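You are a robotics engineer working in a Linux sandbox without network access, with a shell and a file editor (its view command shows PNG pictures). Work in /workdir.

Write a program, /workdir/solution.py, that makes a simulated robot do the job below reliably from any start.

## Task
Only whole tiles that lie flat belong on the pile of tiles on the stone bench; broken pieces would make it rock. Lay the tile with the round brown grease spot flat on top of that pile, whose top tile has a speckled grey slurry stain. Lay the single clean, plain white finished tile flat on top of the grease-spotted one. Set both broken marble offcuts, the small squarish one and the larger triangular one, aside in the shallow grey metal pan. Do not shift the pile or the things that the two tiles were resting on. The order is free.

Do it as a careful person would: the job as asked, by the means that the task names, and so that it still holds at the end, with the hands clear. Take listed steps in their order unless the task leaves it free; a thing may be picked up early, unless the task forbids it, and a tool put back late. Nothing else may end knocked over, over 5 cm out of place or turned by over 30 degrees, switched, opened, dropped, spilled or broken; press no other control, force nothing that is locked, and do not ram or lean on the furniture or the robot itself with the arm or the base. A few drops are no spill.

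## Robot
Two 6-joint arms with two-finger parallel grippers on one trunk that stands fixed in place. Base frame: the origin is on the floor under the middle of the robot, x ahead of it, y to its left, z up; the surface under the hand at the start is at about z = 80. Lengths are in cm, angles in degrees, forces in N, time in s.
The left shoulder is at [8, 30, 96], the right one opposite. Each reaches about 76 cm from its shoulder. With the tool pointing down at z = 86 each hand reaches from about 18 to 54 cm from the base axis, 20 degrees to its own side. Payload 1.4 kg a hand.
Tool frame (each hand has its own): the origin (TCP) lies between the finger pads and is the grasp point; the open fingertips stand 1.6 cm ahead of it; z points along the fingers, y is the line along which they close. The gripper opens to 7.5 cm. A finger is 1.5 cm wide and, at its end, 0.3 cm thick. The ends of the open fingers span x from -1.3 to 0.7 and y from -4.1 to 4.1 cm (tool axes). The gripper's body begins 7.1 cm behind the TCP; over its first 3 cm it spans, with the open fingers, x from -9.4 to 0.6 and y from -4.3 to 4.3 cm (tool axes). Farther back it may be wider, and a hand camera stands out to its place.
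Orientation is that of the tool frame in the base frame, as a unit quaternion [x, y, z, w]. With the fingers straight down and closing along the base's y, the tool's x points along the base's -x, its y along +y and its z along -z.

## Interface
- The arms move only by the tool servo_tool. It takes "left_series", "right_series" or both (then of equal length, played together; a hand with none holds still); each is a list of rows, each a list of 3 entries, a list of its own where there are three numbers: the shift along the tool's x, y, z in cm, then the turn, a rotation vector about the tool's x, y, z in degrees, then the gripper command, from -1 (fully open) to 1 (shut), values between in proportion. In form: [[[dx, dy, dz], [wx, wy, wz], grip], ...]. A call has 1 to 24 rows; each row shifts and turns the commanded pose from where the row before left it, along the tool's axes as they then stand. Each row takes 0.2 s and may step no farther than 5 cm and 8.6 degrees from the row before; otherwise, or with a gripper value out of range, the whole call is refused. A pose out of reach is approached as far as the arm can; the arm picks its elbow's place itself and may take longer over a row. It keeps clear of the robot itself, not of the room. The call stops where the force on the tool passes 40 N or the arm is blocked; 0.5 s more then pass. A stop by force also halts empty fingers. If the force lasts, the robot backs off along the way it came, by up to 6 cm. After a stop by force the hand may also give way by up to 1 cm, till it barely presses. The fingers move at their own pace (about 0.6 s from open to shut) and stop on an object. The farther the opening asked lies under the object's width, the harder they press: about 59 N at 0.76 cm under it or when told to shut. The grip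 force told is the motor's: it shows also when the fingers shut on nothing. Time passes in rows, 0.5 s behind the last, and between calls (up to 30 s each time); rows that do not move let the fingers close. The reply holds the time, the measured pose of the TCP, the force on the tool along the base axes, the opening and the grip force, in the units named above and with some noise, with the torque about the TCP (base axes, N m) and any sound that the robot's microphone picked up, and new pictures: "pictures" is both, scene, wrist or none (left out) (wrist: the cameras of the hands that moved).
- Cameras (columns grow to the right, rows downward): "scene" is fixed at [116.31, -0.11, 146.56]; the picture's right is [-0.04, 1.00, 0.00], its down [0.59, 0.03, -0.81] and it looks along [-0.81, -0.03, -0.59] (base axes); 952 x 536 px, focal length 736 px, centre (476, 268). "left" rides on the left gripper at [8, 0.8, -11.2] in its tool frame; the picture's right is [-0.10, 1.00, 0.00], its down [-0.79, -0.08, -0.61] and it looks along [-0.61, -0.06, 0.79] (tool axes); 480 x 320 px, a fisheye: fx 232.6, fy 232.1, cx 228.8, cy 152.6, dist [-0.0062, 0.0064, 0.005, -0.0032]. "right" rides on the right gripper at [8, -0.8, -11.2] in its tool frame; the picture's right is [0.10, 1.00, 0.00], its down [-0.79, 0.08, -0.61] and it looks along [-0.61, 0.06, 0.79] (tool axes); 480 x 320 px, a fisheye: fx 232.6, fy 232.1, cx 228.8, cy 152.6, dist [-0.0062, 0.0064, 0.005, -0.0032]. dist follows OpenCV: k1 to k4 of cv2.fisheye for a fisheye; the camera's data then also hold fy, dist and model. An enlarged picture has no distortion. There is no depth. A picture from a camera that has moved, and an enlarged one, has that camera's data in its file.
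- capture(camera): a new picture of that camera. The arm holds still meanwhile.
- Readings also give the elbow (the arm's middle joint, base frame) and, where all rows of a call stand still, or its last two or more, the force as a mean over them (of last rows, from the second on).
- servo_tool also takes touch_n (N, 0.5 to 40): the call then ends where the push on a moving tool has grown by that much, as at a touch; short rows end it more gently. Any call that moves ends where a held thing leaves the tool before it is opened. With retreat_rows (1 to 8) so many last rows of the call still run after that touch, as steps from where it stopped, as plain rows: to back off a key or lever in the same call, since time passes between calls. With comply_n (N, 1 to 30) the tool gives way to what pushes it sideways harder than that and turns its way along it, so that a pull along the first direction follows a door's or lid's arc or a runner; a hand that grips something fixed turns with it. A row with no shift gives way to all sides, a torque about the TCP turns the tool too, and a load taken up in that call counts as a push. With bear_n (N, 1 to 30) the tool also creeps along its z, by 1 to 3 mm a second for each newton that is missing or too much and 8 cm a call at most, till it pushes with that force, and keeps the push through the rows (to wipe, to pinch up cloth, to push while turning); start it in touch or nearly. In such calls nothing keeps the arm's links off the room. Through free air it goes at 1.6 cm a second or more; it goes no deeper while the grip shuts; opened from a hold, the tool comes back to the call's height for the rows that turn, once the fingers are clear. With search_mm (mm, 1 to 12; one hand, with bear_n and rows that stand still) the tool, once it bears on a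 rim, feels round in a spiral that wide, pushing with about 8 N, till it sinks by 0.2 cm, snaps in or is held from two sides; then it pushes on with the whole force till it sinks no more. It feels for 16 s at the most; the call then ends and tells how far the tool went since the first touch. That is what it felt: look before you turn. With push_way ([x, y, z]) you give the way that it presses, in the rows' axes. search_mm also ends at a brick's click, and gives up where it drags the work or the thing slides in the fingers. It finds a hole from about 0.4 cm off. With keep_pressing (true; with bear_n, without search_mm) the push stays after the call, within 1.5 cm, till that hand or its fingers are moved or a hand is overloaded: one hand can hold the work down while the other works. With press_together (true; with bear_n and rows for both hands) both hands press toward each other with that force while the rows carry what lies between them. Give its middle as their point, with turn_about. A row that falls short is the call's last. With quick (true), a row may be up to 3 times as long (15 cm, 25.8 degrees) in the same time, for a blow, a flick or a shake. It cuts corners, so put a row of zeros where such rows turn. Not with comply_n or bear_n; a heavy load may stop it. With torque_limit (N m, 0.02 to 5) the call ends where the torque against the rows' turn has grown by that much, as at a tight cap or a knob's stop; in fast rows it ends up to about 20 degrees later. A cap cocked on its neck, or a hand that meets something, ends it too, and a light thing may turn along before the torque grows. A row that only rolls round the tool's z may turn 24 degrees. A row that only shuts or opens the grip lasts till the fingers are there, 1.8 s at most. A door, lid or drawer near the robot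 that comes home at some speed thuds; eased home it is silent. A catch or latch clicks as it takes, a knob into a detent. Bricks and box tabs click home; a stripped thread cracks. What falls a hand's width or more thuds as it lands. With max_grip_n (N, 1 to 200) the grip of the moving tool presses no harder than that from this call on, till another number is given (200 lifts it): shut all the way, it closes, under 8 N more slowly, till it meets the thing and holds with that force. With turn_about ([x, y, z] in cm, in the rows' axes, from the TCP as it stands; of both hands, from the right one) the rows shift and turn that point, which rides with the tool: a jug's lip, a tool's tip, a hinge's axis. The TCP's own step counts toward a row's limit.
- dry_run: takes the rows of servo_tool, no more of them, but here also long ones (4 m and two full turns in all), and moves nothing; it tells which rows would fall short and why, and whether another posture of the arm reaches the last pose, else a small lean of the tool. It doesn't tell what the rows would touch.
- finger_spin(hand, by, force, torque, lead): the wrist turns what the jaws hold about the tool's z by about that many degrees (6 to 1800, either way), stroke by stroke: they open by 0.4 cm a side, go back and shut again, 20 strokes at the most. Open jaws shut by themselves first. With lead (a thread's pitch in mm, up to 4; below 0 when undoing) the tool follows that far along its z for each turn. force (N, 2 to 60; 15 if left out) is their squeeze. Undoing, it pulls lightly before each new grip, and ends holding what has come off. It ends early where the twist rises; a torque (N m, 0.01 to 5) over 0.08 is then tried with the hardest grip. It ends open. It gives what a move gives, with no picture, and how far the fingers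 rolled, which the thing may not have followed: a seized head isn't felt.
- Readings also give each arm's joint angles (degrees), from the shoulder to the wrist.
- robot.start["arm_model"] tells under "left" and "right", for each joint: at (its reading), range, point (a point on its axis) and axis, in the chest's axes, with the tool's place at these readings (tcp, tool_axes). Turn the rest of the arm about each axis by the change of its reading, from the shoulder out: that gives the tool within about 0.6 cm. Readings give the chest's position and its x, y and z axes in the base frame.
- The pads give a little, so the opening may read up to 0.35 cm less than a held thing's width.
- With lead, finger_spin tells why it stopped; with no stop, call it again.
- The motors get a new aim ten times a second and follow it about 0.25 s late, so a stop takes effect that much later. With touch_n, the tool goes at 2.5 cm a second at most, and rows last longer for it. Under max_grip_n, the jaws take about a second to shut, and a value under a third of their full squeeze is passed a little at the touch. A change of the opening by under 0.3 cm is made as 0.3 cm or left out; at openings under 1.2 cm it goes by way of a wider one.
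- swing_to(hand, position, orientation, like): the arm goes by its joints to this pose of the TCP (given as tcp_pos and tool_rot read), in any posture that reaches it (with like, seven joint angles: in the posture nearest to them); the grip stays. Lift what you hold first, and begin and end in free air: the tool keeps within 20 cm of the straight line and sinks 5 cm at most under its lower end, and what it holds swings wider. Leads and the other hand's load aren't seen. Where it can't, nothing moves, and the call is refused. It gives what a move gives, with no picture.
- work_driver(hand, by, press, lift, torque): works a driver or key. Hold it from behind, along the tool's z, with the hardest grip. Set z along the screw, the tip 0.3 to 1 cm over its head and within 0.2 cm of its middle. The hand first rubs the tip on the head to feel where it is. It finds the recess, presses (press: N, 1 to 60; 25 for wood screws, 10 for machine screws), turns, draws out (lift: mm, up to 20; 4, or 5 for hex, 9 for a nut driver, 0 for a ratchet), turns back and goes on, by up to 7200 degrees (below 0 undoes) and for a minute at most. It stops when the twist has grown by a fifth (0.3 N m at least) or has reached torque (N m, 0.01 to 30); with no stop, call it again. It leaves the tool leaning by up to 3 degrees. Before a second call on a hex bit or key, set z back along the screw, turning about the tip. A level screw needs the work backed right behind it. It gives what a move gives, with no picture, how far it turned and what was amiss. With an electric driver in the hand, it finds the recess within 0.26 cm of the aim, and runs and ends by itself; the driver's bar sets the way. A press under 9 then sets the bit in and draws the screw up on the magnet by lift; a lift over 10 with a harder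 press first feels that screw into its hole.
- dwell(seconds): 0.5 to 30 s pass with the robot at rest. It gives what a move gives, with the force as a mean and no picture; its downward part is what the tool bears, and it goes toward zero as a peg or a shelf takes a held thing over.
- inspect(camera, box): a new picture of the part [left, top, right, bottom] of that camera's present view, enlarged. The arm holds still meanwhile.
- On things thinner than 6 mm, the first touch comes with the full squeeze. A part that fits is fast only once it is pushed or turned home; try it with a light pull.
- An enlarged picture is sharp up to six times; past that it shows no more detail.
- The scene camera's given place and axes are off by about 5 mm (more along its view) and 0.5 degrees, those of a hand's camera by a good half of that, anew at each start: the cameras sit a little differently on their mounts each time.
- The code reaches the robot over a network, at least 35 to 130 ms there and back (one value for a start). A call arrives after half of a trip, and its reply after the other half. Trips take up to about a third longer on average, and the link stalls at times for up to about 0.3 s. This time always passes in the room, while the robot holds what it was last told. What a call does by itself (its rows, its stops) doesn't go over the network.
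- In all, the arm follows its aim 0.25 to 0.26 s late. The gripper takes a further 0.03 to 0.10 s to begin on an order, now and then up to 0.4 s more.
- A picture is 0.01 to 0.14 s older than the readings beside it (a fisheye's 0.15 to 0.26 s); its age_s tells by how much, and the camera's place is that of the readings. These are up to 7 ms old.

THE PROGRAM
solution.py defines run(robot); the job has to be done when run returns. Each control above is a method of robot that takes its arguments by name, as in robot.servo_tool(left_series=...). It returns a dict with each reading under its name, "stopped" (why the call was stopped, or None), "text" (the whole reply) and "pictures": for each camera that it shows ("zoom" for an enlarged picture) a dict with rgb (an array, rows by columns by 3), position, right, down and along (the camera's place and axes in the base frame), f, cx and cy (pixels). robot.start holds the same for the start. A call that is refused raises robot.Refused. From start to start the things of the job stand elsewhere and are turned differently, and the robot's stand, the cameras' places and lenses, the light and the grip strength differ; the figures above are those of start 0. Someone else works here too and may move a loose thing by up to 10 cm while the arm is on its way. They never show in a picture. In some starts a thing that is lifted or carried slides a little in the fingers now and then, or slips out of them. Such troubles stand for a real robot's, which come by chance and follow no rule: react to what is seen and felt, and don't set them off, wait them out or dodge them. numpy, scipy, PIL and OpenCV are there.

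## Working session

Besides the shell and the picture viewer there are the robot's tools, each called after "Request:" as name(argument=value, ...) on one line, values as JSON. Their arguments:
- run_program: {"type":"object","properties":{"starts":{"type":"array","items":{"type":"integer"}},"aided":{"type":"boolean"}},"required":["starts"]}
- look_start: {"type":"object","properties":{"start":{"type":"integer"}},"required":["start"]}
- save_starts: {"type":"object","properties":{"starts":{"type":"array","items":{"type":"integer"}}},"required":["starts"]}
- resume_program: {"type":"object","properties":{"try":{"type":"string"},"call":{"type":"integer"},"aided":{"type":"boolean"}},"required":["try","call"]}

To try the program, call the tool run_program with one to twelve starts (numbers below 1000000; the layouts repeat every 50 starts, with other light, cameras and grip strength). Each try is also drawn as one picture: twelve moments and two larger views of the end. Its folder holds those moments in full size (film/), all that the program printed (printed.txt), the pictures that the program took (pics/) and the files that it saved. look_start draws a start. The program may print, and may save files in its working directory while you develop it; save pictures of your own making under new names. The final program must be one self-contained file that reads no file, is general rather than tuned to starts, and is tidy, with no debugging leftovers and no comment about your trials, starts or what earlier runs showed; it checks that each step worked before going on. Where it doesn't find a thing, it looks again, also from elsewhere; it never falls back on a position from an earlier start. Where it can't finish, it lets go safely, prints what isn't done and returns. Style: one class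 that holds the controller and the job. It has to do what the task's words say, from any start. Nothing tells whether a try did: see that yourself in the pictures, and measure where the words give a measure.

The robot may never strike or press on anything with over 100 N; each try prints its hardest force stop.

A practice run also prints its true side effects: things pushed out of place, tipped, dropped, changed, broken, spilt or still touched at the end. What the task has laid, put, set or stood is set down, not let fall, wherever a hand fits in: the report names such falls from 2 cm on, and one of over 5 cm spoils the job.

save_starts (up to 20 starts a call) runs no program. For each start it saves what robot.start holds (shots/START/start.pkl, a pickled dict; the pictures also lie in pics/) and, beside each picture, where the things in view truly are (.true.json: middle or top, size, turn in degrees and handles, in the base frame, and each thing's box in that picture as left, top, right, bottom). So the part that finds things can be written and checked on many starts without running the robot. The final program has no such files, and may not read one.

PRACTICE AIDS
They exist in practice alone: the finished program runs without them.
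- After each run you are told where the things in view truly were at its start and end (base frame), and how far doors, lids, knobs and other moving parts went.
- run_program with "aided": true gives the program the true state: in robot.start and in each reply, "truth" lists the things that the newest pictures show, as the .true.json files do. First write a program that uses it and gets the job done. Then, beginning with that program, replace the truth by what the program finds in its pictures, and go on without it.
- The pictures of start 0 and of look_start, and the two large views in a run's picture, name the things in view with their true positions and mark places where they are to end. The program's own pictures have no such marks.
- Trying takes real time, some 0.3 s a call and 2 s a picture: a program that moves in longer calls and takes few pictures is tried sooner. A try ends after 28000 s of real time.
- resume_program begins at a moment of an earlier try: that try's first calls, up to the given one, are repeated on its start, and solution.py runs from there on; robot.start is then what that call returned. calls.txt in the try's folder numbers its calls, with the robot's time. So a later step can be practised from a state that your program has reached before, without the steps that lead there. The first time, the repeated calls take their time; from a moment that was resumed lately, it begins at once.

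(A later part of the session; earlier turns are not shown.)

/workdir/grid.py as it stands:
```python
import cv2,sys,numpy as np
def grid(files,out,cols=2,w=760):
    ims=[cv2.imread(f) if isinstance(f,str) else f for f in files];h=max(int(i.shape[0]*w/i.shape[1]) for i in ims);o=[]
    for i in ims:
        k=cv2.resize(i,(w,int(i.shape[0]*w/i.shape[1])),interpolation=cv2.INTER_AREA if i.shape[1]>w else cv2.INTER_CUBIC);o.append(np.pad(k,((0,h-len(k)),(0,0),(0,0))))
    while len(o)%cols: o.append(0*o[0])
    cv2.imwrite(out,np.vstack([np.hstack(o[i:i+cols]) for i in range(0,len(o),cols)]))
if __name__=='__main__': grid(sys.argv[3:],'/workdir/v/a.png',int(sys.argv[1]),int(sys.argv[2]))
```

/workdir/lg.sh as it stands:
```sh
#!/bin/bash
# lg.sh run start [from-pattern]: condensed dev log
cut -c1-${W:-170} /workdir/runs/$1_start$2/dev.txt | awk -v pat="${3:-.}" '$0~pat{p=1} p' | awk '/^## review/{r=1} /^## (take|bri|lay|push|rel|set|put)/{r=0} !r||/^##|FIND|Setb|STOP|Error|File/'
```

Request:
run_program(starts=[13,15,17,20,21,22,23,24,26,27,29], aided=true)

```text
start 13: the program ran to its end; ended at 334 s after 265 calls; force stops 0; side effects: none; picture: runs/023_start13/film.png
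truly, at the start (base frame, cm): grease-spotted tile middle [53.5, -15.2, 87.5], turned 90.0 degrees; slurry-stained tile middle [54.0, 5.0, 90.5], turned 90.0 degrees; finished tile middle [51.4, 27.5, 93.0], turned 90.0 degrees; marble offcut middle [38.9, 4.4, 80.5], turned -103.0 degrees; settling pan middle [37.0, -9.0, 81.1], turned 180.0 degrees; marble offcut middle [36.6, -32.0, 80.5], turned 48.0 degrees; drying rack middle [54.0, -20.0, 83.5], turned 90.0 degrees; spare polishing wheel middle [51.5, 27.9, 86.2], turned 90.0 degrees; batch card middle [63.0, -53.0, 80.1], turned -90.0 degrees; raw tile middle [54.0, 5.0, 89.5], turned 90.0 degrees; raw tile middle [54.0, 5.0, 88.5], turned 90.0 degrees; raw tile middle [54.0, 5.0, 87.5], turned 90.0 degrees; raw tile middle [54.0, 5.0, 84.5], turned 90.0 degrees; raw tile middle [54.0, 5.0, 83.5], turned 90.0 degrees; raw tile middle [54.0, 5.0, 82.5], turned 90.0 degrees; raw tile middle [54.0, 5.0, 81.5], turned 90.0 degrees
truly, at the end (base frame, cm): grease-spotted tile middle [53.8, 5.1, 91.4], turned 90.0 degrees; slurry-stained tile middle [54.2, 5.0, 90.4], turned 90.0 degrees; finished tile middle [53.3, 4.9, 92.4], turned 91.0 degrees; marble offcut middle [36.1, -5.5, 80.9], turned -42.0 degrees; settling pan middle [37.0, -9.0, 81.1], turned -180.0 degrees; marble offcut middle [36.9, -10.8, 80.9], turned 96.0 degrees; spare polishing wheel middle [51.5, 27.9, 86.3], turned 90.0 degrees; drying rack middle [54.0, -20.0, 83.5], turned 90.0 degrees; batch card middle [63.0, -53.0, 80.1], turned -90.0 degrees; green belt button middle [63.0, 69.0, 88.2], slid to -0.0 (shut 0.0, open 0.5); rubber stamp middle [64.0, -64.0, 83.9], turned -90.0 degrees
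truly, parts that move: green belt button slides from 0 (shut) to 5 (open) mm: -0 at the start, -0 to -0 on the way, -0 at the end
Done.
END calls 265 t=334 cpu 79

start 15: the program ran to its end; ended at 369 s after 278 calls; force stops 0; side effects: none; picture: runs/023_start15/film.png
truly, at the start (base frame, cm): grease-spotted tile middle [58.5, -15.2, 87.5], turned 90.0 degrees; slurry-stained tile middle [59.0, 5.0, 90.5], turned 90.0 degrees; finished tile middle [56.4, 27.5, 93.0], turned 90.0 degrees; marble offcut middle [35.4, 5.6, 80.5], turned -76.0 degrees; settling pan middle [42.0, -9.0, 81.1], turned 180.0 degrees; marble offcut middle [35.9, -25.8, 80.5], turned -91.0 degrees; drying rack middle [59.0, -20.0, 83.5], turned 90.0 degrees; spare polishing wheel middle [56.5, 27.9, 86.2], turned 90.0 degrees; batch card middle [68.0, -53.0, 80.1], turned -90.0 degrees; raw tile middle [59.0, 5.0, 88.5], turned 90.0 degrees; raw tile middle [59.0, 5.0, 89.5], turned 90.0 degrees; raw tile middle [59.0, 5.0, 87.5], turned 90.0 degrees; raw tile middle [59.0, 5.0, 84.5], turned 90.0 degrees; raw tile middle [59.0, 5.0, 83.5], turned 90.0 degrees; raw tile middle [59.0, 5.0, 82.5], turned 90.0 degrees; raw tile middle [59.0, 5.0, 81.5], turned 90.0 degrees
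truly, at the end (base frame, cm): grease-spotted tile middle [58.6, 5.3, 91.4], turned 91.0 degrees; slurry-stained tile middle [59.1, 5.0, 90.5], turned 90.0 degrees; finished tile middle [58.2, 4.8, 92.4], turned 90.0 degrees; marble offcut middle [44.1, -12.0, 80.9], turned -60.0 degrees; settling pan middle [42.0, -9.0, 81.1], turned -180.0 degrees; marble offcut middle [41.3, -7.1, 80.9], turned -91.0 degrees; spare polishing wheel middle [56.5, 27.9, 86.3], turned 90.0 degrees; drying rack middle [59.0, -20.0, 83.5], turned 90.0 degrees; batch card middle [68.0, -53.0, 80.1], turned -90.0 degrees
   STOPPED 204 stopped in row 1 (left hand): the held thing left the tool; the commanded pose is now the measured one
Done.
END calls 278 t=369 cpu 85

start 17: the program ran to its end; ended at 363 s after 276 calls; force stops 0; side effects: none; picture: runs/023_start17/film.png
truly, at the start (base frame, cm): grease-spotted tile middle [58.5, -10.2, 87.5], turned 90.0 degrees; slurry-stained tile middle [59.0, 10.0, 90.5], turned 90.0 degrees; finished tile middle [56.4, 32.5, 93.0], turned 90.0 degrees; marble offcut middle [43.7, 12.2, 80.5], turned -77.0 degrees; settling pan middle [40.7, -0.4, 81.1], turned -80.0 degrees; marble offcut middle [43.5, -33.9, 80.5], turned -175.0 degrees; drying rack middle [59.0, -15.0, 83.5], turned 90.0 degrees; spare polishing wheel middle [56.5, 32.9, 86.2], turned 90.0 degrees; batch card middle [68.0, -48.0, 80.1], turned -90.0 degrees; raw tile middle [59.0, 10.0, 88.5], turned 90.0 degrees; raw tile middle [59.0, 10.0, 89.5], turned 90.0 degrees; raw tile middle [59.0, 10.0, 87.5], turned 90.0 degrees; raw tile middle [59.0, 10.0, 84.5], turned 90.0 degrees; raw tile middle [59.0, 10.0, 83.5], turned 90.0 degrees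; raw tile middle [59.0, 10.0, 82.5], turned 90.0 degrees; raw tile middle [59.0, 10.0, 81.5], turned 90.0 degrees
truly, at the end (base frame, cm): grease-spotted tile middle [58.9, 9.5, 91.4], turned 90.0 degrees; slurry-stained tile middle [59.2, 10.0, 90.4], turned 90.0 degrees; finished tile middle [58.7, 9.5, 92.4], turned 90.0 degrees; marble offcut middle [36.7, 0.4, 80.9], turned -18.0 degrees; settling pan middle [40.7, -0.4, 81.1], turned -80.0 degrees; marble offcut middle [42.9, -1.5, 80.9], turned -116.0 degrees; spare polishing wheel middle [56.5, 32.9, 86.3], turned 90.0 degrees; batch card middle [68.0, -48.0, 80.1], turned -90.0 degrees; drying rack middle [59.0, -15.0, 83.5], turned 90.0 degrees
truly, parts that move: bench scale tare button slides from 0 (shut) to 2 (open) mm: -0 at the start, -0 to -0 on the way, -0 at the end
Done.
END calls 276 t=363 cpu 78

start 20: the program ran to its end; ended at 385 s after 299 calls; force stops 0; side effects: none; picture: runs/023_start20/film.png
truly, at the start (base frame, cm): grease-spotted tile middle [53.5, -10.2, 87.5], turned 90.0 degrees; slurry-stained tile middle [54.0, 10.0, 90.5], turned 90.0 degrees; finished tile middle [51.4, 32.5, 93.0], turned 90.0 degrees; marble offcut middle [38.2, 10.6, 80.5], turned -159.0 degrees; settling pan middle [37.0, -4.0, 81.1], turned 180.0 degrees; marble offcut middle [38.7, -27.3, 80.5], turned -83.0 degrees; spare polishing wheel middle [51.5, 32.9, 86.2], turned 90.0 degrees; drying rack middle [54.0, -15.0, 83.5], turned 90.0 degrees; batch card middle [63.0, -48.0, 80.1], turned -90.0 degrees; raw tile middle [54.0, 10.0, 88.5], turned 90.0 degrees; raw tile middle [54.0, 10.0, 89.5], turned 90.0 degrees; raw tile middle [54.0, 10.0, 87.5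], turned 90.0 degrees; raw tile middle [54.0, 10.0, 84.5], turned 90.0 degrees; raw tile middle [54.0, 10.0, 83.5], turned 90.0 degrees; raw tile middle [54.0, 10.0, 82.5], turned 90.0 degrees; raw tile middle [54.0, 10.0, 81.5], turned 90.0 degrees
truly, at the end (base frame, cm): grease-spotted tile middle [53.9, 10.3, 91.4], turned 91.0 degrees; slurry-stained tile middle [54.2, 10.0, 90.4], turned 90.0 degrees; finished tile middle [53.8, 10.4, 92.4], turned 91.0 degrees; marble offcut middle [37.6, -8.1, 80.9], turned -148.0 degrees; settling pan middle [37.0, -4.0, 81.1], turned -180.0 degrees; marble offcut middle [36.4, -1.7, 80.9], turned -95.0 degrees; spare polishing wheel middle [51.5, 32.9, 86.3], turned 90.0 degrees; drying rack middle [54.0, -15.0, 83.5], turned 90.0 degrees; batch card middle [63.0, -48.0, 80.1], turned -90.0 degrees; rubber stamp middle [64.0, -59.0, 83.9], turned -90.0 degrees
   STOPPED 227 stopped in row 4 (right hand): the arm was blocked; the commanded pose is now the measured one
Setback: the right hand was stopped: stopped in row 4 (right hand): the arm was blocked; the commanded pose is now the measured one
Done.
END calls 299 t=385 cpu 83

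start 21: the program ran to its end; ended at 337 s after 274 calls; force stops 0; side effects: none; picture: runs/023_start21/film.png
truly, at the start (base frame, cm): grease-spotted tile middle [53.5, -15.2, 87.5], turned 90.0 degrees; slurry-stained tile middle [54.0, 5.0, 90.5], turned 90.0 degrees; finished tile middle [51.4, 27.5, 93.0], turned 90.0 degrees; marble offcut middle [38.6, 6.5, 80.5], turned -13.0 degrees; settling pan middle [37.0, -9.0, 81.1], turned 180.0 degrees; marble offcut middle [39.1, -37.5, 80.5], turned 124.0 degrees; drying rack middle [54.0, -20.0, 83.5], turned 90.0 degrees; spare polishing wheel middle [51.5, 27.9, 86.2], turned 90.0 degrees; batch card middle [63.0, -53.0, 80.1], turned -90.0 degrees; raw tile middle [54.0, 5.0, 88.5], turned 90.0 degrees; raw tile middle [54.0, 5.0, 89.5], turned 90.0 degrees; raw tile middle [54.0, 5.0, 87.5], turned 90.0 degrees; raw tile middle [54.0, 5.0, 84.5], turned 90.0 degrees; raw tile middle [54.0, 5.0, 83.5], turned 90.0 degrees; raw tile middle [54.0, 5.0, 82.5], turned 90.0 degrees; raw tile middle [54.0, 5.0, 81.5], turned 90.0 degrees
truly, at the end (base frame, cm): grease-spotted tile middle [53.9, 5.6, 91.4], turned 91.0 degrees; slurry-stained tile middle [54.2, 5.0, 90.4], turned 90.0 degrees; finished tile middle [53.5, 6.2, 92.4], turned 91.0 degrees; marble offcut middle [39.4, -4.8, 80.9], turned -15.0 degrees; settling pan middle [37.0, -9.0, 81.1], turned -180.0 degrees; marble offcut middle [34.7, -10.9, 80.9], turned 136.0 degrees; spare polishing wheel middle [51.5, 27.9, 86.3], turned 90.0 degrees; drying rack middle [54.0, -20.0, 83.5], turned 90.0 degrees; batch card middle [63.0, -53.0, 80.1], turned -90.0 degrees; green belt button middle [63.0, 69.0, 88.2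], slid to -0.0 (shut 0.0, open 0.5); rubber stamp middle [64.0, -64.0, 83.9], turned -90.0 degrees
truly, parts that move: green belt button slides from 0 (shut) to 5 (open) mm: -0 at the start, -0 to -0 on the way, -0 at the end; bench scale tare button slides from 0 (shut) to 2 (open) mm: -0 at the start, -0 to -0 on the way, -0 at the end
Done.
END calls 274 t=337 cpu 83

start 22: the program ran to its end; ended at 460 s after 337 calls; force stops 0; side effects: none; picture: runs/023_start22/film.png
truly, at the start (base frame, cm): grease-spotted tile middle [63.5, -15.2, 87.5], turned 90.0 degrees; slurry-stained tile middle [64.0, 5.0, 90.5], turned 90.0 degrees; finished tile middle [61.4, 27.5, 93.0], turned 90.0 degrees; marble offcut middle [40.9, 4.7, 80.5], turned -54.0 degrees; settling pan middle [47.0, -9.0, 81.1], turned 180.0 degrees; marble offcut middle [42.9, -25.4, 80.5], turned 22.0 degrees; spare polishing wheel middle [61.5, 27.9, 86.2], turned 90.0 degrees; drying rack middle [64.0, -20.0, 83.5], turned 90.0 degrees; raw tile middle [64.0, 5.0, 88.5], turned 90.0 degrees; raw tile middle [64.0, 5.0, 89.5], turned 90.0 degrees; raw tile middle [64.0, 5.0, 87.5], turned 90.0 degrees; raw tile middle [64.0, 5.0, 84.5], turned 90.0 degrees; raw tile middle [64.0, 5.0, 83.5], turned 90.0 degrees; raw tile middle [64.0, 5.0, 82.5], turned 90.0 degrees; raw tile middle [64.0, 5.0, 81.5], turned 90.0 degrees; raw tile middle [64.0, 5.0, 80.5], turned 90.0 degrees
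truly, at the end (base frame, cm): grease-spotted tile middle [64.0, 4.9, 91.4], turned 90.0 degrees; slurry-stained tile middle [64.2, 5.0, 90.4], turned 90.0 degrees; finished tile middle [63.9, 4.8, 92.4], turned 89.0 degrees; marble offcut middle [44.7, -4.6, 80.9], turned -149.0 degrees; settling pan middle [47.0, -9.0, 81.1], turned -180.0 degrees; marble offcut middle [46.2, -8.9, 80.9], turned 82.0 degrees; spare polishing wheel middle [61.5, 27.9, 86.3], turned 90.0 degrees
Setback: the small offcut needs another grip to go into the pan
Done.
END calls 337 t=460 cpu 99

start 23: the program ran to its end; ended at 343 s after 268 calls; force stops 0; side effects: none; picture: runs/023_start23/film.png
truly, at the start (base frame, cm): grease-spotted tile middle [58.5, -15.2, 87.5], turned 90.0 degrees; slurry-stained tile middle [59.0, 5.0, 90.5], turned 90.0 degrees; finished tile middle [56.4, 27.5, 93.0], turned 90.0 degrees; marble offcut middle [39.0, 19.2, 80.5], turned 57.0 degrees; settling pan middle [40.2, -15.0, 81.1], turned -1.0 degrees; marble offcut middle [49.6, -36.1, 80.5], turned 44.0 degrees; drying rack middle [59.0, -20.0, 83.5], turned 90.0 degrees; spare polishing wheel middle [56.5, 27.9, 86.2], turned 90.0 degrees; batch card middle [68.0, -53.0, 80.1], turned -90.0 degrees; raw tile middle [59.0, 5.0, 88.5], turned 90.0 degrees; raw tile middle [59.0, 5.0, 89.5], turned 90.0 degrees; raw tile middle [59.0, 5.0, 87.5], turned 90.0 degrees; raw tile middle [59.0, 5.0, 84.5], turned 90.0 degrees; raw tile middle [59.0, 5.0, 83.5], turned 90.0 degrees; raw tile middle [59.0, 5.0, 82.5], turned 90.0 degrees; raw tile middle [59.0, 5.0, 81.5], turned 90.0 degrees
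truly, at the end (base frame, cm): grease-spotted tile middle [59.2, 5.2, 91.4], turned 91.0 degrees; slurry-stained tile middle [59.2, 5.0, 90.4], turned 90.0 degrees; finished tile middle [59.1, 5.2, 92.4], turned 90.0 degrees; marble offcut middle [38.2, -11.5, 80.9], turned 43.0 degrees; settling pan middle [40.2, -15.0, 81.1], turned -1.0 degrees; marble offcut middle [40.1, -16.0, 80.9], turned 79.0 degrees; spare polishing wheel middle [56.5, 27.9, 86.3], turned 90.0 degrees; drying rack middle [59.0, -20.0, 83.5], turned 90.0 degrees; batch card middle [68.0, -53.0, 80.1], turned -90.0 degrees
truly, parts that move: bench scale tare button slides from 0 (shut) to 2 (open) mm: -0 at the start, -0 to -0 on the way, -0 at the end
Done.
END calls 268 t=343 cpu 82

start 24: the program ran to its end; ended at 362 s after 269 calls; force stops 0; side effects: none; picture: runs/023_start24/film.png
truly, at the start (base frame, cm): grease-spotted tile middle [63.5, -10.2, 87.5], turned 90.0 degrees; slurry-stained tile middle [64.0, 10.0, 90.5], turned 90.0 degrees; finished tile middle [61.4, 32.5, 93.0], turned 90.0 degrees; marble offcut middle [47.7, 13.2, 80.5], turned 175.0 degrees; settling pan middle [45.6, -6.2, 81.1], turned 96.0 degrees; marble offcut middle [45.5, -31.6, 80.5], turned 3.0 degrees; spare polishing wheel middle [61.5, 32.9, 86.2], turned 90.0 degrees; drying rack middle [64.0, -15.0, 83.5], turned 90.0 degrees; raw tile middle [64.0, 10.0, 88.5], turned 90.0 degrees; raw tile middle [64.0, 10.0, 89.5], turned 90.0 degrees; raw tile middle [64.0, 10.0, 87.5], turned 90.0 degrees; raw tile middle [64.0, 10.0, 84.5], turned 90.0 degrees; raw tile middle [64.0, 10.0, 83.5], turned 90.0 degrees; raw tile middle [64.0, 10.0, 82.5], turned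 90.0 degrees; raw tile middle [64.0, 10.0, 81.5], turned 90.0 degrees; raw tile middle [64.0, 10.0, 80.5], turned 90.0 degrees
truly, at the end (base frame, cm): grease-spotted tile middle [64.0, 10.3, 91.5], turned 90.0 degrees; slurry-stained tile middle [64.1, 10.0, 90.5], turned 90.0 degrees; finished tile middle [63.7, 11.1, 92.5], turned 89.0 degrees; marble offcut middle [49.0, -3.0, 80.9], turned 172.0 degrees; settling pan middle [45.6, -6.2, 81.1], turned 96.0 degrees; marble offcut middle [45.7, -6.3, 80.9], turned 3.0 degrees; spare polishing wheel middle [61.5, 32.9, 86.3], turned 90.0 degrees
   STOPPED 197 stopped in row 1 (left hand): the held thing left the tool; the commanded pose is now the measured one
Done.
END calls 269 t=362 cpu 79

start 26: the program ran to its end; ended at 598 s after 451 calls; force stops 0; side effects: tile wax was dropped, not set down; finished tile was let fall 15 cm into its place; picture: runs/023_start26/film.png
truly, at the start (base frame, cm): grease-spotted tile middle [58.5, -15.2, 87.5], turned 90.0 degrees; slurry-stained tile middle [59.0, 5.0, 90.5], turned 90.0 degrees; finished tile middle [56.4, 27.5, 93.0], turned 90.0 degrees; marble offcut middle [43.1, 19.2, 80.5], turned 69.0 degrees; settling pan middle [42.0, -9.0, 81.1], turned 180.0 degrees; marble offcut middle [44.1, -30.3, 80.5], turned -25.0 degrees; drying rack middle [59.0, -20.0, 83.5], turned 90.0 degrees; spare polishing wheel middle [56.5, 27.9, 86.2], turned 90.0 degrees; batch card middle [68.0, -53.0, 80.1], turned -90.0 degrees; raw tile middle [59.0, 5.0, 88.5], turned 90.0 degrees; raw tile middle [59.0, 5.0, 89.5], turned 90.0 degrees; raw tile middle [59.0, 5.0, 87.5], turned 90.0 degrees; raw tile middle [59.0, 5.0, 84.5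], turned 90.0 degrees; raw tile middle [59.0, 5.0, 83.5], turned 90.0 degrees; raw tile middle [59.0, 5.0, 82.5], turned 90.0 degrees; raw tile middle [59.0, 5.0, 81.5], turned 90.0 degrees
truly, at the end (base frame, cm): grease-spotted tile middle [75.3, -0.5, 80.8], turned 70.0 degrees; slurry-stained tile middle [58.7, 5.1, 90.5], turned 93.0 degrees; finished tile middle [63.2, 18.0, 80.5], turned 98.0 degrees; marble offcut middle [40.0, -12.7, 80.9], turned -13.0 degrees; settling pan middle [42.0, -9.0, 81.1], turned 180.0 degrees; marble offcut middle [43.2, -8.7, 80.9], turned -37.0 degrees; spare polishing wheel middle [56.5, 28.2, 86.3], turned 91.0 degrees; drying rack middle [59.0, -20.0, 83.5], turned 90.0 degrees
truly, parts that move: green belt button slides from 0 (shut) to 5 (open) mm: -0 at the start, -0 to -0 on the way, -0 at the end
Setback: no way to push the grease-spotted tile into line
   STOPPED 239 stopped in row 10 (right hand): the held thing left the tool; the commanded pose is now the measured one
Setback: the right hand was stopped: stopped in row 10 (right hand): the held thing left the tool; the commanded pose is now the measured one
Setback: no way to pinch the grease-spotted tile
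Setback: no way to pinch the grease-spotted tile
Setback: no way to pinch the grease-spotted tile
Setback: no way to pinch the grease-spotted tile
Setback: no way to pinch the grease-spotted tile
Setback: no way to pinch the grease-spotted tile
Setback: no way to pinch the grease-spotted tile
Not done: grease-spotted tile, finished tile
END calls 451 t=598 cpu 171

start 27: the program ran to its end; ended at 357 s after 278 calls; force stops 0; side effects: none; picture: runs/023_start27/film.png
truly, at the start (base frame, cm): grease-spotted tile middle [58.5, -15.2, 87.5], turned 90.0 degrees; slurry-stained tile middle [59.0, 5.0, 90.5], turned 90.0 degrees; finished tile middle [56.4, 27.5, 93.0], turned 90.0 degrees; marble offcut middle [44.4, 16.7, 80.5], turned 121.0 degrees; settling pan middle [39.4, 1.1, 81.1], turned 5.0 degrees; marble offcut middle [44.6, -30.7, 80.5], turned 173.0 degrees; drying rack middle [59.0, -20.0, 83.5], turned 90.0 degrees; spare polishing wheel middle [56.5, 27.9, 86.2], turned 90.0 degrees; batch card middle [68.0, -53.0, 80.1], turned -90.0 degrees; raw tile middle [59.0, 5.0, 88.5], turned 90.0 degrees; raw tile middle [59.0, 5.0, 89.5], turned 90.0 degrees; raw tile middle [59.0, 5.0, 87.5], turned 90.0 degrees; raw tile middle [59.0, 5.0, 84.5], turned 90.0 degrees; raw tile middle [59.0, 5.0, 83.5], turned 90.0 degrees; raw tile middle [59.0, 5.0, 82.5], turned 90.0 degrees; raw tile middle [59.0, 5.0, 81.5], turned 90.0 degrees
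truly, at the end (base frame, cm): grease-spotted tile middle [58.7, 5.3, 91.4], turned 91.0 degrees; slurry-stained tile middle [59.2, 5.0, 90.4], turned 90.0 degrees; finished tile middle [58.3, 5.1, 92.4], turned 91.0 degrees; marble offcut middle [40.0, 5.1, 80.9], turned 96.0 degrees; settling pan middle [39.4, 1.1, 81.1], turned 5.0 degrees; marble offcut middle [37.8, -1.4, 80.9], turned 149.0 degrees; spare polishing wheel middle [56.5, 27.9, 86.3], turned 90.0 degrees; drying rack middle [59.0, -20.0, 83.5], turned 90.0 degrees; batch card middle [68.0, -53.0, 80.1], turned -90.0 degrees
Done.
END calls 278 t=357 cpu 79

start 29: the program ran to its end; ended at 445 s after 339 calls; force stops 0; side effects: none; picture: runs/023_start29/film.png
truly, at the start (base frame, cm): grease-spotted tile middle [53.5, -10.2, 87.5], turned 90.0 degrees; slurry-stained tile middle [54.0, 10.0, 90.5], turned 90.0 degrees; finished tile middle [51.4, 32.5, 93.0], turned 90.0 degrees; marble offcut middle [35.8, 17.2, 80.5], turned 35.0 degrees; settling pan middle [38.0, -10.9, 81.1], turned 5.0 degrees; marble offcut middle [34.1, -28.5, 80.5], turned 118.0 degrees; spare polishing wheel middle [51.5, 32.9, 86.2], turned 90.0 degrees; drying rack middle [54.0, -15.0, 83.5], turned 90.0 degrees; batch card middle [63.0, -48.0, 80.1], turned -90.0 degrees; raw tile middle [54.0, 10.0, 88.5], turned 90.0 degrees; raw tile middle [54.0, 10.0, 89.5], turned 90.0 degrees; raw tile middle [54.0, 10.0, 87.5], turned 90.0 degrees; raw tile middle [54.0, 10.0, 84.5], turned 90.0 degrees; raw tile middle [54.0, 10.0, 83.5], turned 90.0 degrees; raw tile middle [54.0, 10.0, 82.5], turned 90.0 degrees; raw tile middle [54.0, 10.0, 81.5], turned 90.0 degrees
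truly, at the end (base frame, cm): grease-spotted tile middle [54.1, 9.5, 91.4], turned 91.0 degrees; slurry-stained tile middle [54.2, 10.0, 90.4], turned 90.0 degrees; finished tile middle [53.8, 9.5, 92.4], turned 91.0 degrees; marble offcut middle [35.4, -7.9, 80.9], turned 26.0 degrees; settling pan middle [38.0, -10.9, 81.1], turned 5.0 degrees; marble offcut middle [38.5, -12.4, 80.9], turned 99.0 degrees; spare polishing wheel middle [51.5, 32.9, 86.3], turned 90.0 degrees; batch card middle [63.0, -48.0, 80.1], turned -90.0 degrees; drying rack middle [54.0, -15.0, 83.5], turned 90.0 degrees; rubber stamp middle [64.0, -59.0, 83.9], turned -90.0 degrees; raw tile middle [54.2, 10.0, 89.4], turned 90.0 degrees; raw tile middle [54.2, 10.0, 88.5], turned 90.0 degrees; raw tile middle [54.2, 10.0, 87.5], turned 90.0 degrees; raw tile middle [54.1, 10.0, 84.5], turned 90.0 degrees; raw tile middle [55.6, 10.0, 86.5], turned 90.0 degrees; raw tile middle [55.6, 10.0, 85.5], turned 90.0 degrees
truly, parts that move: green belt button slides from 0 (shut) to 5 (open) mm: -0 at the start, -0 to -0 on the way, -0 at the end
   STOPPED 57 stopped in row 4 (right hand): the held thing left the tool; the commanded pose is now the measured one
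Setback: the right hand was stopped: stopped in row 4 (right hand): the held thing left the tool; the commanded pose is now the measured one
   STOPPED 210 stopped in row 4 (right hand): the arm was blocked; the commanded pose is now the measured one
Setback: the right hand was stopped: stopped in row 4 (right hand): the arm was blocked; the commanded pose is now the measured one
Done.
END calls 339 t=445 cpu 96
```

```bash
cd /workdir; W=190 ./lg.sh 023 26 'take_tile.*grease' | head -120
```

```text
## take_tile 119 t=150 ['grease-spotted tile']
 reach left call 121 [ 30.  44. 102.] miss [-0.16 -0.08 -0.04 -0.27  0.25  0.12] F [-2.3, -1.7, -3.4] w 3.67
 reach right call 123 [ 47.74 -10.8   95.88] miss [ 0.09  0.12  0.05 -0.3  -0.14 -0.26] F [2.9, 0.3, -2.2] w 4.3
 obs 124 r d0.3 grea 0.74 [ 0.1  -0.16 -0.23]/0.1 | pile 0.98 [ 0.04 -0.15 -0.28]/0.1
 obs 124 r d0.0 rack 0.82 [ 0.06 -0.57 -0.12]/0.6
 obs 124 r d0.1 tria 1.00 [-0.85 -0.78 -0.14]/-0.0
 obs 124 r d0.0 smal 0.93 [-0.24 -0.6  -0.08]/2.3
 reach right call 127 [ 47.75 -10.8   87.85] miss [ 0.03 -0.04  0.03  0.29 -0.18 -0.09] F [0.5, 0.8, -1.4] w 4.3
 obs 128 r d0.0 grea 0.90 [ 0.12 -0.18 -0.26]/0.1
 obs 128 r d0.0 rack 0.91 [ 0.08 -0.6  -0.14]/0.7
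 obs 128 r d0.0 tria 0.96 [-0.83 -0.78 -0.17]/0.0
 obs 128 r d0.0 smal 1.00 [-0.24 -0.59 -0.09]/1.4
 reach right call 129 [ 49.26 -10.76  87.88] miss [ 0.03 -0.09  0.07  0.12  0.1  -0.21] F [-2.5, -1.1, 2.7] w 4.3
 reach right call 130 [ 50.75 -10.77  87.87] miss [-0.07  0.01 -0.14 -0.21 -0.02  0.06] F [-0.2, 0.7, 0.3] w 4.3
 reach right call 133 [ 52.25 -10.79  87.85] miss [-0.08 -0.14 -0.17 -0.14  0.14 -0.31] F [2.6, 2.4, -5.0] w 4.3
 obs 134 r d0.0 grea 0.91 [ 0.12 -0.18 -0.25]/0.1
 obs 134 r d0.0 rack 0.91 [ 0.08 -0.6  -0.14]/0.7
 obs 134 r d0.1 tria 1.00 [-0.84 -0.78 -0.18]/-0.0
 grip right call 139 1.1 -> 1.1 0.1 moved [-0.16 -0.02 -0.4  -0.68  0.92  0.12] F [1.5, 0.9, -3.0]
 grip right call 140 0.0 -> 0.99 58.7 moved [ 0.01  0.05  0.39  0.57 -0.92 -0.  ] F [1.1, 0.9, -2.3]
 bear right call 141 1.0 moved [ 0.08 -0.13 -0.11  0.01  0.05 -0.18] F [-1.2, -0.3, -4.8] 59.3
## lay_tile 141 t=188 ['grease-spotted tile']
 reach right call 143 [ 52.13 -10.99  94.51] miss [-0.02  0.06 -0.12  0.05  0.17  0.11] F [3.4, 1.4, -8.7] w 0.97
 obs 144 s  grea 1.00 [ 0.22  0.54 -0.03]/0.5 tilt 4.0/3
 obs 145 r d0.1 rack 0.82 [ 0.07 -0.61 -0.14]/0.6
 obs 145 r d0.0 grea 0.82 [ 0.23  0.42 -0.06]/0.5 tilt 4.0/3
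 obs 145 r d0.0 tria 0.93 [-0.84 -0.79 -0.18]/-0.0
 reach right call 147 [49.22  9.97 94.74] miss [-0.03  0.01 -0.14 -0.35  0.19  0.15] F [-1.8, -2.7, -2.8] w 0.97
 obs 148 s  grea 1.00 [0.25 0.66 0.16]/0.6 tilt 0.2/3
 obs 149 r d0.2 pile 0.56 [ 0.05 -0.16 -0.3 ]/0.1
 obs 149 r d0.0 grea 0.64 [ 0.16  0.69 -0.05]/0.6 tilt 0.3/3
 obs 149 r d0.1 wheel 1.00 [-0.06  0.11 -0.07]/0.2
 reach right call 153 [49.21  9.72 92.51] miss [ 0.1   0.01 -0.01 -0.07 -0.01  0.1 ] F [0.6, 2.5, -7.3] w 0.97
 obs 154 s  grea 0.96 [0.26 0.68 0.08]/0.2 tilt 0.5/3
 obs 155 r d0.0 pile 0.18 [ 0.05 -0.14 -0.3 ]/0.1
 obs 155 r d0.0 grea 0.75 [0.27 0.57 0.08]/0.2 tilt 0.5/3
 reach right call 159 [49.22  9.91 91.22] miss [ 0.09 -0.03  0.3  -0.51 -0.26 -0.2 ] F [-0.5, 0.8, 0.6] w 0.97
## release_tile 159 t=204 ['grease-spotted tile', np.float64(91.69484524425991), np.float64(0.0)]
 bear right call 160 0.0 moved [-0.15  0.   -0.41 -0.7   0.33  0.73] F [0.9, 1.6, 5.0] 59.5
 grip right call 161 1.6 -> 1.6 1.7 moved [-0.01  0.02 -0.23  2.76 -0.27 -0.12] F [-1.3, -1.9, 3.5]
 reach right call 162 [49.3   9.88 91.52] miss [-0.15 -0.02 -0.62 -0.02  0.69 -0.06] F [-3.1, -5.3, 1.8] w 1.56
 grip right call 163 2.258486469314468 -> 2.28 0.1 moved [ 0.06 -0.07 -0.22 -0.87  0.61 -0.05] F [-1.2, -1.7, -1.3]
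 reach right call 164 [49.3   9.88 91.52] miss [-0.09  0.08 -0.29 -0.07  0.05  0.33] F [-2.4, -3.4, 2.0] w 2.28
 grip right call 165 3.187975707547833 -> 3.18 0.1 moved [ 0.09 -0.11  0.08 -0.17 -0.06 -0.17] F [-0.6, -1.4, -1.0]
 reach right call 166 [49.3   9.88 91.52] miss [-0.12  0.09 -0.25 -0.01  0.11  0.27] F [0.6, 0.9, -1.4] w 3.18
 grip right call 167 4.5 -> 4.49 0.0 moved [-0.06 -0.07 -0.    0.12  0.12 -0.46] F [-0.2, -1.6, -1.3]
 reach right call 168 [49.3   9.88 91.52] miss [-0.01  0.04 -0.13 -0.35  0.1   0.16] F [0.4, 1.0, -2.8] w 4.49
 reach right call 169 [47.8   9.85 91.44] miss [ 0.04  0.19 -0.28 -0.3  -0.15  0.42] F [0.4, 0.9, -0.6] w 4.49
 reach right call 170 [46.3   9.78 91.48] miss [ 0.03 -0.1   0.07  0.02  0.23 -0.37] F [2.0, 1.8, -3.7] w 4.49
 reach right call 172 [44.81  9.71 91.52] miss [-0.01 -0.03  0.03  0.08 -0.13  0.04] F [2.6, 4.1, -2.3] w 4.49
 reach right call 173 [44.81  9.71 99.52] miss [ 0.05 -0.18 -0.07 -0.1   0.18  0.05] F [-1.0, -3.5, -1.3] w 4.49
 obs 174 s  grea 1.00 [ 0.07 -0.07 -0.34]/-0.0
## push_tile 174 t=218 ['grease-spotted tile']
 reach right call 176 [44.43  4.03 96.35] miss [-0.11  0.03  0.24  0.37  0.03  0.16] F [4.9, 5.6, 1.3] w 7.48
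 obs 177 r d0.2 grea 0.81 [ 0.08 -0.02 -0.31]/0.0 | fini 0.97 [-0.05  0.07 -0.25]/0.2 | pile 0.60 [ 0.06 -0.03 -0.31]/0.2
 obs 177 r d0.0 rack 0.85 [ 0.09 -0.47 -0.14]/0.6
 obs 177 r d0.0 wheel 0.89 [-0.07  0.22 -0.07]/0.2
 reach right call 180 [44.45  4.09 91.4 ] miss [ 0.03  0.05 -0.27 -0.01  0.17 -0.1 ] F [-2.9, -2.8, -2.9] w 7.48
 obs 181 r d0.1 grea 0.93 [ 0.08 -0.02 -0.3 ]/-0.0 | fini 0.98 [-0.05  0.07 -0.25]/0.2
 obs 181 r d0.0 rack 0.88 [ 0.09 -0.48 -0.13]/0.5
 obs 181 r d0.0 wheel 0.93 [-0.09  0.19 -0.07]/0.2
 obs 181 r d0.0 tria 1.00 [-0.83 -0.66 -0.18]/0.1
 obs 181 r d0.0 smal 1.00 [-0.21 -0.46 -0.11]/1.5
 reach right call 182 [45.8   4.13 91.26] miss [ 0.09  0.05  0.38  0.45 -0.71 -0.27] F [-4.1, -4.1, -1.5] w 7.48
 reach right call 183 [47.09  4.11 91.31] miss [-0.39  0.03  0.01 -0.34  0.84  0.11] F [-7.2, -7.2, -0.9] w 7.48
 reach right call 184 [48.39  4.1  91.35] miss [-0.31  0.01 -0.02 -0.21  0.96  0.69] F [-0.6, 1.4, 1.5] w 7.48
 reach right call 186 [49.69  4.09 91.39] miss [-0.33 -0.1  -0.38 -0.52  0.71  0.15] F [-6.9, -5.2, -0.8] w 7.48
 reach right call 187 [44.45  4.08 91.39] miss [ 1.14  0.29  0.1   1.14 -1.77 -0.92] F [5.7, 6.2, 1.3] w 7.48
 reach right call 188 [44.45  4.08 96.39] miss [ 0.06 -0.31 -0.27 -0.42 -0.36 -0.27] F [-1.8, -1.9, -3.4] w 7.48
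 obs 189 s  grea 0.85 [-16.39   6.56  10.29]/22.1 tilt 0.0/3
## push_tile 189 t=235 ['grease-spotted tile']
Setback: no way to push the grease-spotted tile into line
## review 190 t=236 []
FIND pan 214 8 True [-0.25 -0.25  0.  ]/3.0
## bring 214 t=263 ['grease-spotted tile']
 obs 215 s  grea 0.78 [-16.69   5.97   9.85]/21.7 tilt 0.0/3
## bring 215 t=263 ['finished tile']
## take_tile 215 t=263 ['finished tile']
 reach right call 218 [ 45.82  22.22 100.94] miss [ 0.09 -0.07 -0.14 -0.37 -0.02 -0.04] F [-3.0, -6.2, 1.0] w 3.16
 obs 219 r d0.2 fini 1.00 [ 0.02 -0.09 -0.06]/0.3
 obs 219 r d0.0 wheel 0.91 [-0.08 -0.04 -0.07]/0.2
 reach right call 222 [45.82 22.21 92.94] miss [ 0.1  -0.02  0.13  0.14 -0.25 -0.09] F [2.0, 7.0, -2.4] w 3.16
 obs 223 r d0.2 fini 0.94 [ 0.01 -0.09 -0.06]/0.3
 obs 223 r d0.0 wheel 0.85 [-0.08 -0.05 -0.07]/0.2
 reach right call 224 [47.26 22.78 92.9 ] miss [-0.25  0.15  0.89  1.06  0.03  0.15] F [-4.4, -9.4, 1.9] w 3.16
 reach right call 225 [48.65 23.28 92.92] miss [ 0.05 -0.19 -0.51 -0.69  0.12 -0.02] F [-4.8, -7.7, 1.6] w 3.16
 reach right call 228 [50.03 23.77 92.94] miss [-0.05  0.09  0.2   0.21  0.06  0.23] F [-3.8, -6.5, 2.9] w 3.16
 obs 229 r d0.1 fini 0.80 [ 0.02 -0.09 -0.06]/0.3
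 obs 229 r d0.0 wheel 0.79 [-0.08 -0.05 -0.07]/0.2
 grip right call 232 1.1 -> 1.07 0.4 moved [ 0.02  0.04 -0.4  -1.1  -0.03 -0.18] F [-2.9, -6.6, 1.5]
 grip right call 233 0.0 -> 0.99 58.8 moved [-0.01  0.    0.02  0.45  0.08  0.  ] F [-1.4, -2.4, 1.6]
 bear right call 234 1.0 moved [ 0.19  0.21 -0.1   0.   -0.35 -0.16] F [0.4, 1.4, -4.8] 58.8
## lay_tile 234 t=303 ['finished tile']
 reach right call 236 [50.17 24.07 96.17] miss [ 0.05  0.1   0.89  0.5  -0.14  0.23] F [8.8, 16.4, -8.0] w 0.99
 obs 237 s  fini 0.82 [-0.04 -0.08 -0.15]/-0.4 tilt 0.6/1
 obs 238 r d0.0 wheel 0.97 [-0.08 -0.06 -0.17]/0.2
 obs 238 r d0.0 fini 0.98 [-0.01  0.07  0.03]/-0.4 tilt 0.7/1
   STOPPED 239 stopped in row 10 (right hand): the held thing left the tool; the commanded pose is now the measured one
Setback: the right hand was stopped: stopped in row 10 (right hand): the held thing left the tool; the commanded pose is now the measured one
## review 240 t=310 []
FIND pan 268 9 True [-0.25 -0.25  0.  ]/0.0
FIND finished tile 268 9 True [ 12.4 -19.2   0. ]/-28.0
## bring 268 t=342 ['grease-spotted tile']
## take_tile 268 t=342 ['grease-spotted tile']
Setback: no way to pinch the grease-spotted tile
## review 269 t=357 []
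FIND pan 294 9 True [-0.25 -0.25  0.  ]/0.0
## bring 294 t=383 ['grease-spotted tile']
## take_tile 294 t=383 ['grease-spotted tile']
Setback: no way to pinch the grease-spotted tile
## review 295 t=395 []
FIND pan 320 9 True [-0.25 -0.25  0.  ]/3.0
## bring 320 t=419 ['grease-spotted tile']
## take_tile 320 t=419 ['grease-spotted tile']
Setback: no way to pinch the grease-spotted tile
## review 321 t=430 []
FIND pan 346 9 True [-0.25 -0.25  0.  ]/0.0
## bring 346 t=453 ['grease-spotted tile']
## take_tile 346 t=453 ['grease-spotted tile']
Setback: no way to pinch the grease-spotted tile
```

View /workdir/runs/023_start26/film.png

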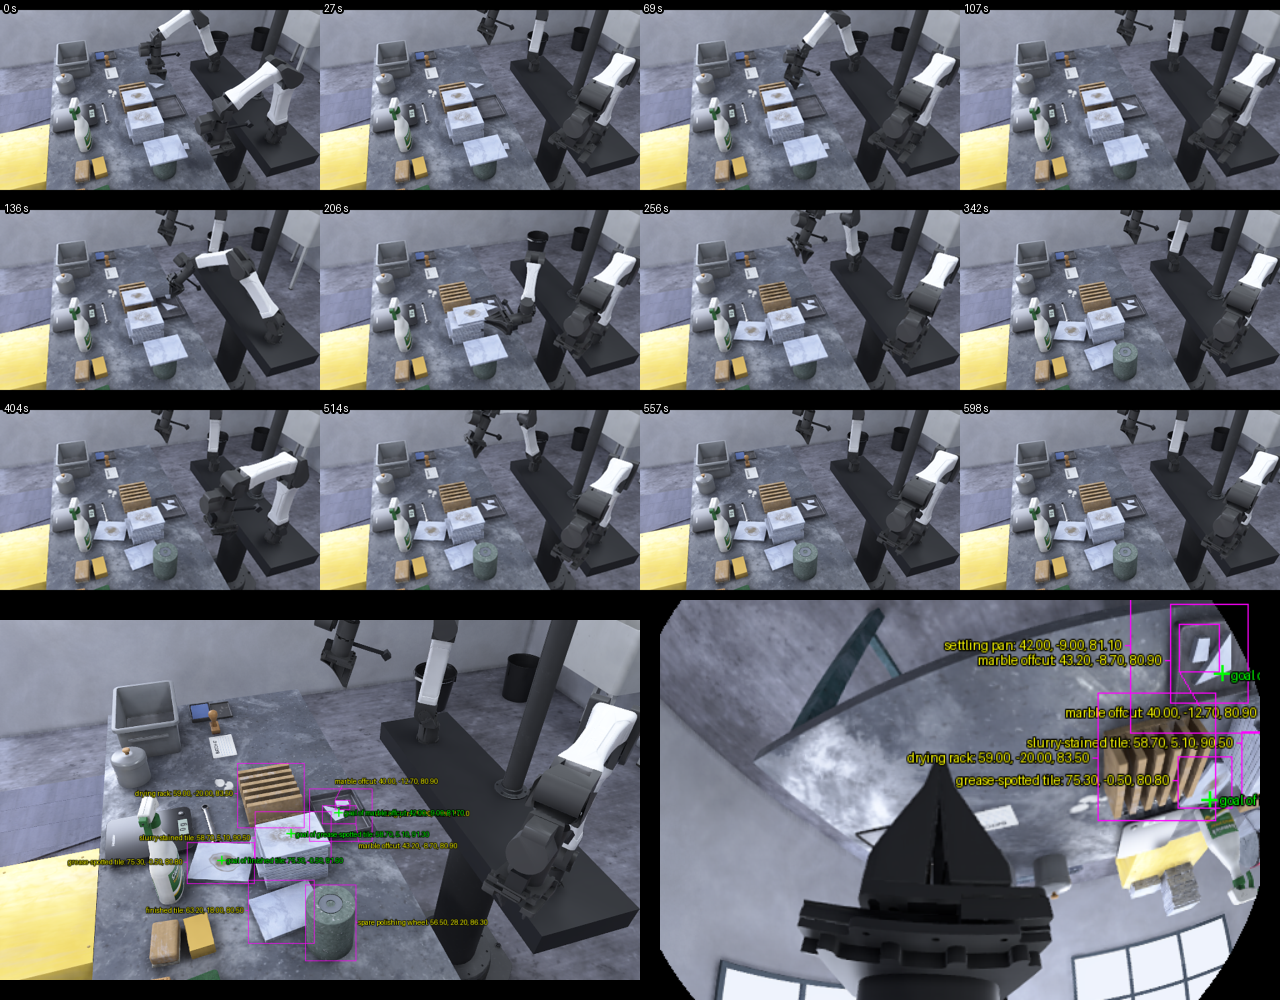

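```bash
cd /workdir; for s in 15 24 20 29; do echo "=== $s"; grep -v "^ obs" runs/023_start$s/dev.txt | grep -B5 -A5 STOPPED | cut -c1-150; done; sed -n 178,191p runs/023_start26/calls.txt
```

```text
=== 15
 reach left call 187 [ 45.65  22.74 101.65] miss [-0.06  0.12 -0.02 -0.26 -0.17 -0.04] F [4.9, -3.3, -2.4] w 5.5
 reach left call 191 [45.58 23.72 93.65] miss [-0.08 -0.05 -0.53  0.52  0.69 -0.1 ] F [1.1, -0.2, -0.5] w 5.5
 reach left call 193 [47.06 23.74 93.36] miss [ 0.06  0.11  0.08 -0.11  0.34  0.36] F [-4.5, 0.8, 3.0] w 5.5
 reach left call 194 [48.56 23.73 93.51] miss [-0.07 -0.07 -0.02 -0.08 -0.3  -0.28] F [-3.9, 1.5, 5.1] w 5.5
 reach left call 196 [50.06 23.72 93.66] miss [ 0.04 -0.01  0.04  0.14 -0.07 -0.16] F [1.6, 0.0, 2.7] w 5.5
   STOPPED 204 stopped in row 1 (left hand): the held thing left the tool; the commanded pose is now the measured one
 grip left call 204 1.1 -> 1.03 16.6 moved [-0.15  0.08 -0.37 -0.18  0.75  0.42] F [1.3, -0.2, 0.9]
 grip left call 205 0.0 -> 0.99 57.9 moved [ 0.04 -0.    0.23 -0.05 -0.52 -0.17] F [0.0, 0.6, -1.4]
 bear left call 206 1.0 moved [ 0.07 -0.02 -0.05  0.15  0.16  0.06] F [-3.4, 2.1, -6.7] 58.3
## lay_tile 206 t=288 ['finished tile']
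 reach left call 208 [50.06 23.78 97.05] miss [ 0.07 -0.02 -0.27  0.05  0.57 -0.17] F [3.2, -1.1, -3.9] w 0.99
=== 24
 reach left call 182 [ 50.07  27.22 101.84] miss [-0.08 -0.06 -0.15  0.18  0.52 -0.05] F [-1.5, 1.0, -0.8] w 5.51
 reach left call 185 [50.05 27.17 93.85] miss [ 0.   -0.07 -0.09 -0.05 -0.03 -0.16] F [2.7, -0.3, 0.4] w 5.51
 reach left call 187 [51.47 27.68 93.73] miss [-0.1   0.06  0.18 -0.04  0.09 -0.03] F [-4.1, -1.1, 0.4] w 5.51
 reach left call 188 [52.87 28.19 93.8 ] miss [ 0.06  0.07 -0.02 -0.36 -0.12  0.08] F [-2.4, -0.8, 2.6] w 5.51
 reach left call 189 [54.27 28.7  93.87] miss [-0.03  0.01  0.04  0.25 -0.19  0.09] F [-3.1, 0.5, 2.7] w 5.51
   STOPPED 197 stopped in row 1 (left hand): the held thing left the tool; the commanded pose is now the measured one
 grip left call 197 1.1 -> 1.0 13.5 moved [ 0.1  -0.   -0.22 -0.1  -0.13  0.01] F [-1.6, -0.9, 0.6]
 grip left call 198 0.0 -> 0.99 58.2 moved [ 0.01 -0.05  0.02 -0.27 -0.21 -0.16] F [0.1, -0.9, -0.5]
 bear left call 199 1.0 moved [ 0.11 -0.08  0.02  0.09  0.18 -0.23] F [-3.5, 0.3, -4.2] 58.3
## lay_tile 199 t=282 ['finished tile']
 reach left call 201 [54.52 28.44 97.19] miss [ 0.13 -0.15 -0.07 -0.01  0.21 -0.4 ] F [3.2, -1.5, -6.8] w 0.99
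=== 20
 reach right call 220 [44.94 28.68 92.76] miss [-0.04 -0.13 -0.82 -0.53  0.21  0.18] F [4.2, 12.7, -4.3] w 3.15
 grip right call 224 1.1 -> 1.05 0.2 moved [ 0.03  0.07  0.9   1.45 -0.57  0.04] F [-1.0, -0.3, -0.2]
 grip right call 225 0.0 -> 0.99 58.1 moved [ 0.01  0.   -0.01 -0.47 -0.01 -0.11] F [-0.4, 0.2, 0.4]
 bear right call 226 1.0 moved [ 0.28  0.26  0.14 -0.68  0.66  0.12] F [-5.0, -13.5, -3.2] 58.4
## lay_tile 226 t=302 ['finished tile']
   STOPPED 227 stopped in row 4 (right hand): the arm was blocked; the commanded pose is now the measured one
Setback: the right hand was stopped: stopped in row 4 (right hand): the arm was blocked; the commanded pose is now the measured one
## bring 228 t=305 ['finished tile']
## lay_tile 228 t=305 ['finished tile']
 reach right call 230 [45.14 29.14 96.77] miss [ 0.05 -0.02 -2.47 -3.41  1.44  0.65] F [6.7, 19.2, -8.1] w 0.99
 reach right call 234 [43.91  6.08 96.35] miss [-0.13  0.05  0.51  0.81 -0.63  0.45] F [-3.6, -4.9, -0.1] w 0.99
=== 29
 reach right call 47 [ 33.56 -28.76  82.11] miss [-0.04 -0.08 -0.06 -0.18  0.14  0.01] F [-2.8, -0.1, -1.7] w 7.5
 reach right call 48 [ 33.56 -28.76  81.56] miss [-0.04  0.06  0.3  -0.27  0.08  0.17] F [-2.2, -1.1, 6.2] w 7.5
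 grip right call 52 4.889999999506061 -> 4.9 1.3 moved [-0.13 -0.04 -0.01  0.09  0.4   0.26] F [-1.5, 0.1, 5.4]
 grip right call 53 0.0 -> 4.79 54.4 moved [ 0.01 -0.   -0.    0.    0.    0.  ] F [-1.5, -0.1, 6.1]
 reach right call 55 [ 33.4  -28.73  85.9 ] miss [ 0.15  0.05  0.    0.03 -0.19  0.13] F [1.1, -0.9, -2.8] w 4.79
   STOPPED 57 stopped in row 4 (right hand): the held thing left the tool; the commanded pose is now the measured one
Setback: the right hand was stopped: stopped in row 4 (right hand): the held thing left the tool; the commanded pose is now the measured one
## review 58 t=86 []
 reach right call 60 [ 30. -44. 102.] miss [ 0.03  0.09 -0.11  0.37  0.49 -0.05] F [-2.8, 0.8, -2.3] w 0.0
 reach left call 62 [ 46.61  20.99 108.  ] miss [ 0.11  0.02  0.13  0.08 -0.32  0.01] F [-9.2, 2.1, -6.6] w 7.5
 reach left call 65 [ 37.17   6.92 103.  ] miss [-0.03  0.07 -0.08  0.38  0.21 -0.08] F [8.9, -6.3, 5.1] w 7.5
--
 reach right call 203 [45.   29.2  92.79] miss [-0.02  0.06 -0.   -0.04 -0.16  0.12] F [-2.8, -5.3, 3.2] w 3.23
 grip right call 207 1.1 -> 1.13 0.0 moved [ 0.04  0.04  0.18  0.37 -0.31  0.23] F [-0.8, -0.9, 1.3]
 grip right call 208 0.0 -> 0.98 54.9 moved [-0.03  0.01 -0.02 -0.16 -0.08 -0.05] F [-1.8, -2.7, 1.8]
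 bear right call 209 1.0 moved [ 0.23  0.46  0.31  0.07 -0.15 -0.18] F [-5.9, -14.2, -0.7] 54.9
## lay_tile 209 t=301 ['finished tile']
   STOPPED 210 stopped in row 4 (right hand): the arm was blocked; the commanded pose is now the measured one
Setback: the right hand was stopped: stopped in row 4 (right hand): the arm was blocked; the commanded pose is now the measured one
## bring 211 t=304 ['finished tile']
## lay_tile 211 t=304 ['finished tile']
 reach right call 213 [45.38 30.08 97.24] miss [ 0.05  0.18 -2.33 -4.21  1.3   0.44] F [4.1, 9.8, -5.9] w 0.98
 reach right call 217 [44.33  5.85 97.71] miss [-0.12 -0.09  0.61  0.67 -0.28  0.05] F [-2.2, -2.4, 0.2] w 0.98
178 224.8 s servo_tool
179 225.6 s servo_tool
180 226.3 s servo_tool
181 226.4 s capture
182 227.8 s servo_tool
183 228.9 s servo_tool
184 230.4 s servo_tool
185 231.8 s servo_tool
186 232.5 s servo_tool
187 233.7 s servo_tool
188 234.9 s servo_tool
189 234.9 s inspect
190 236.1 s dwell
191 240.1 s servo_tool
```

```bash
cd /workdir; python grid.py 2 700 runs/023_start26/o0174_scene.jpg runs/023_start26/o0181_right.jpg runs/023_start26/o0189_scene.jpg runs/023_start26/o0238_right.jpg
```

```text
(no output)
```

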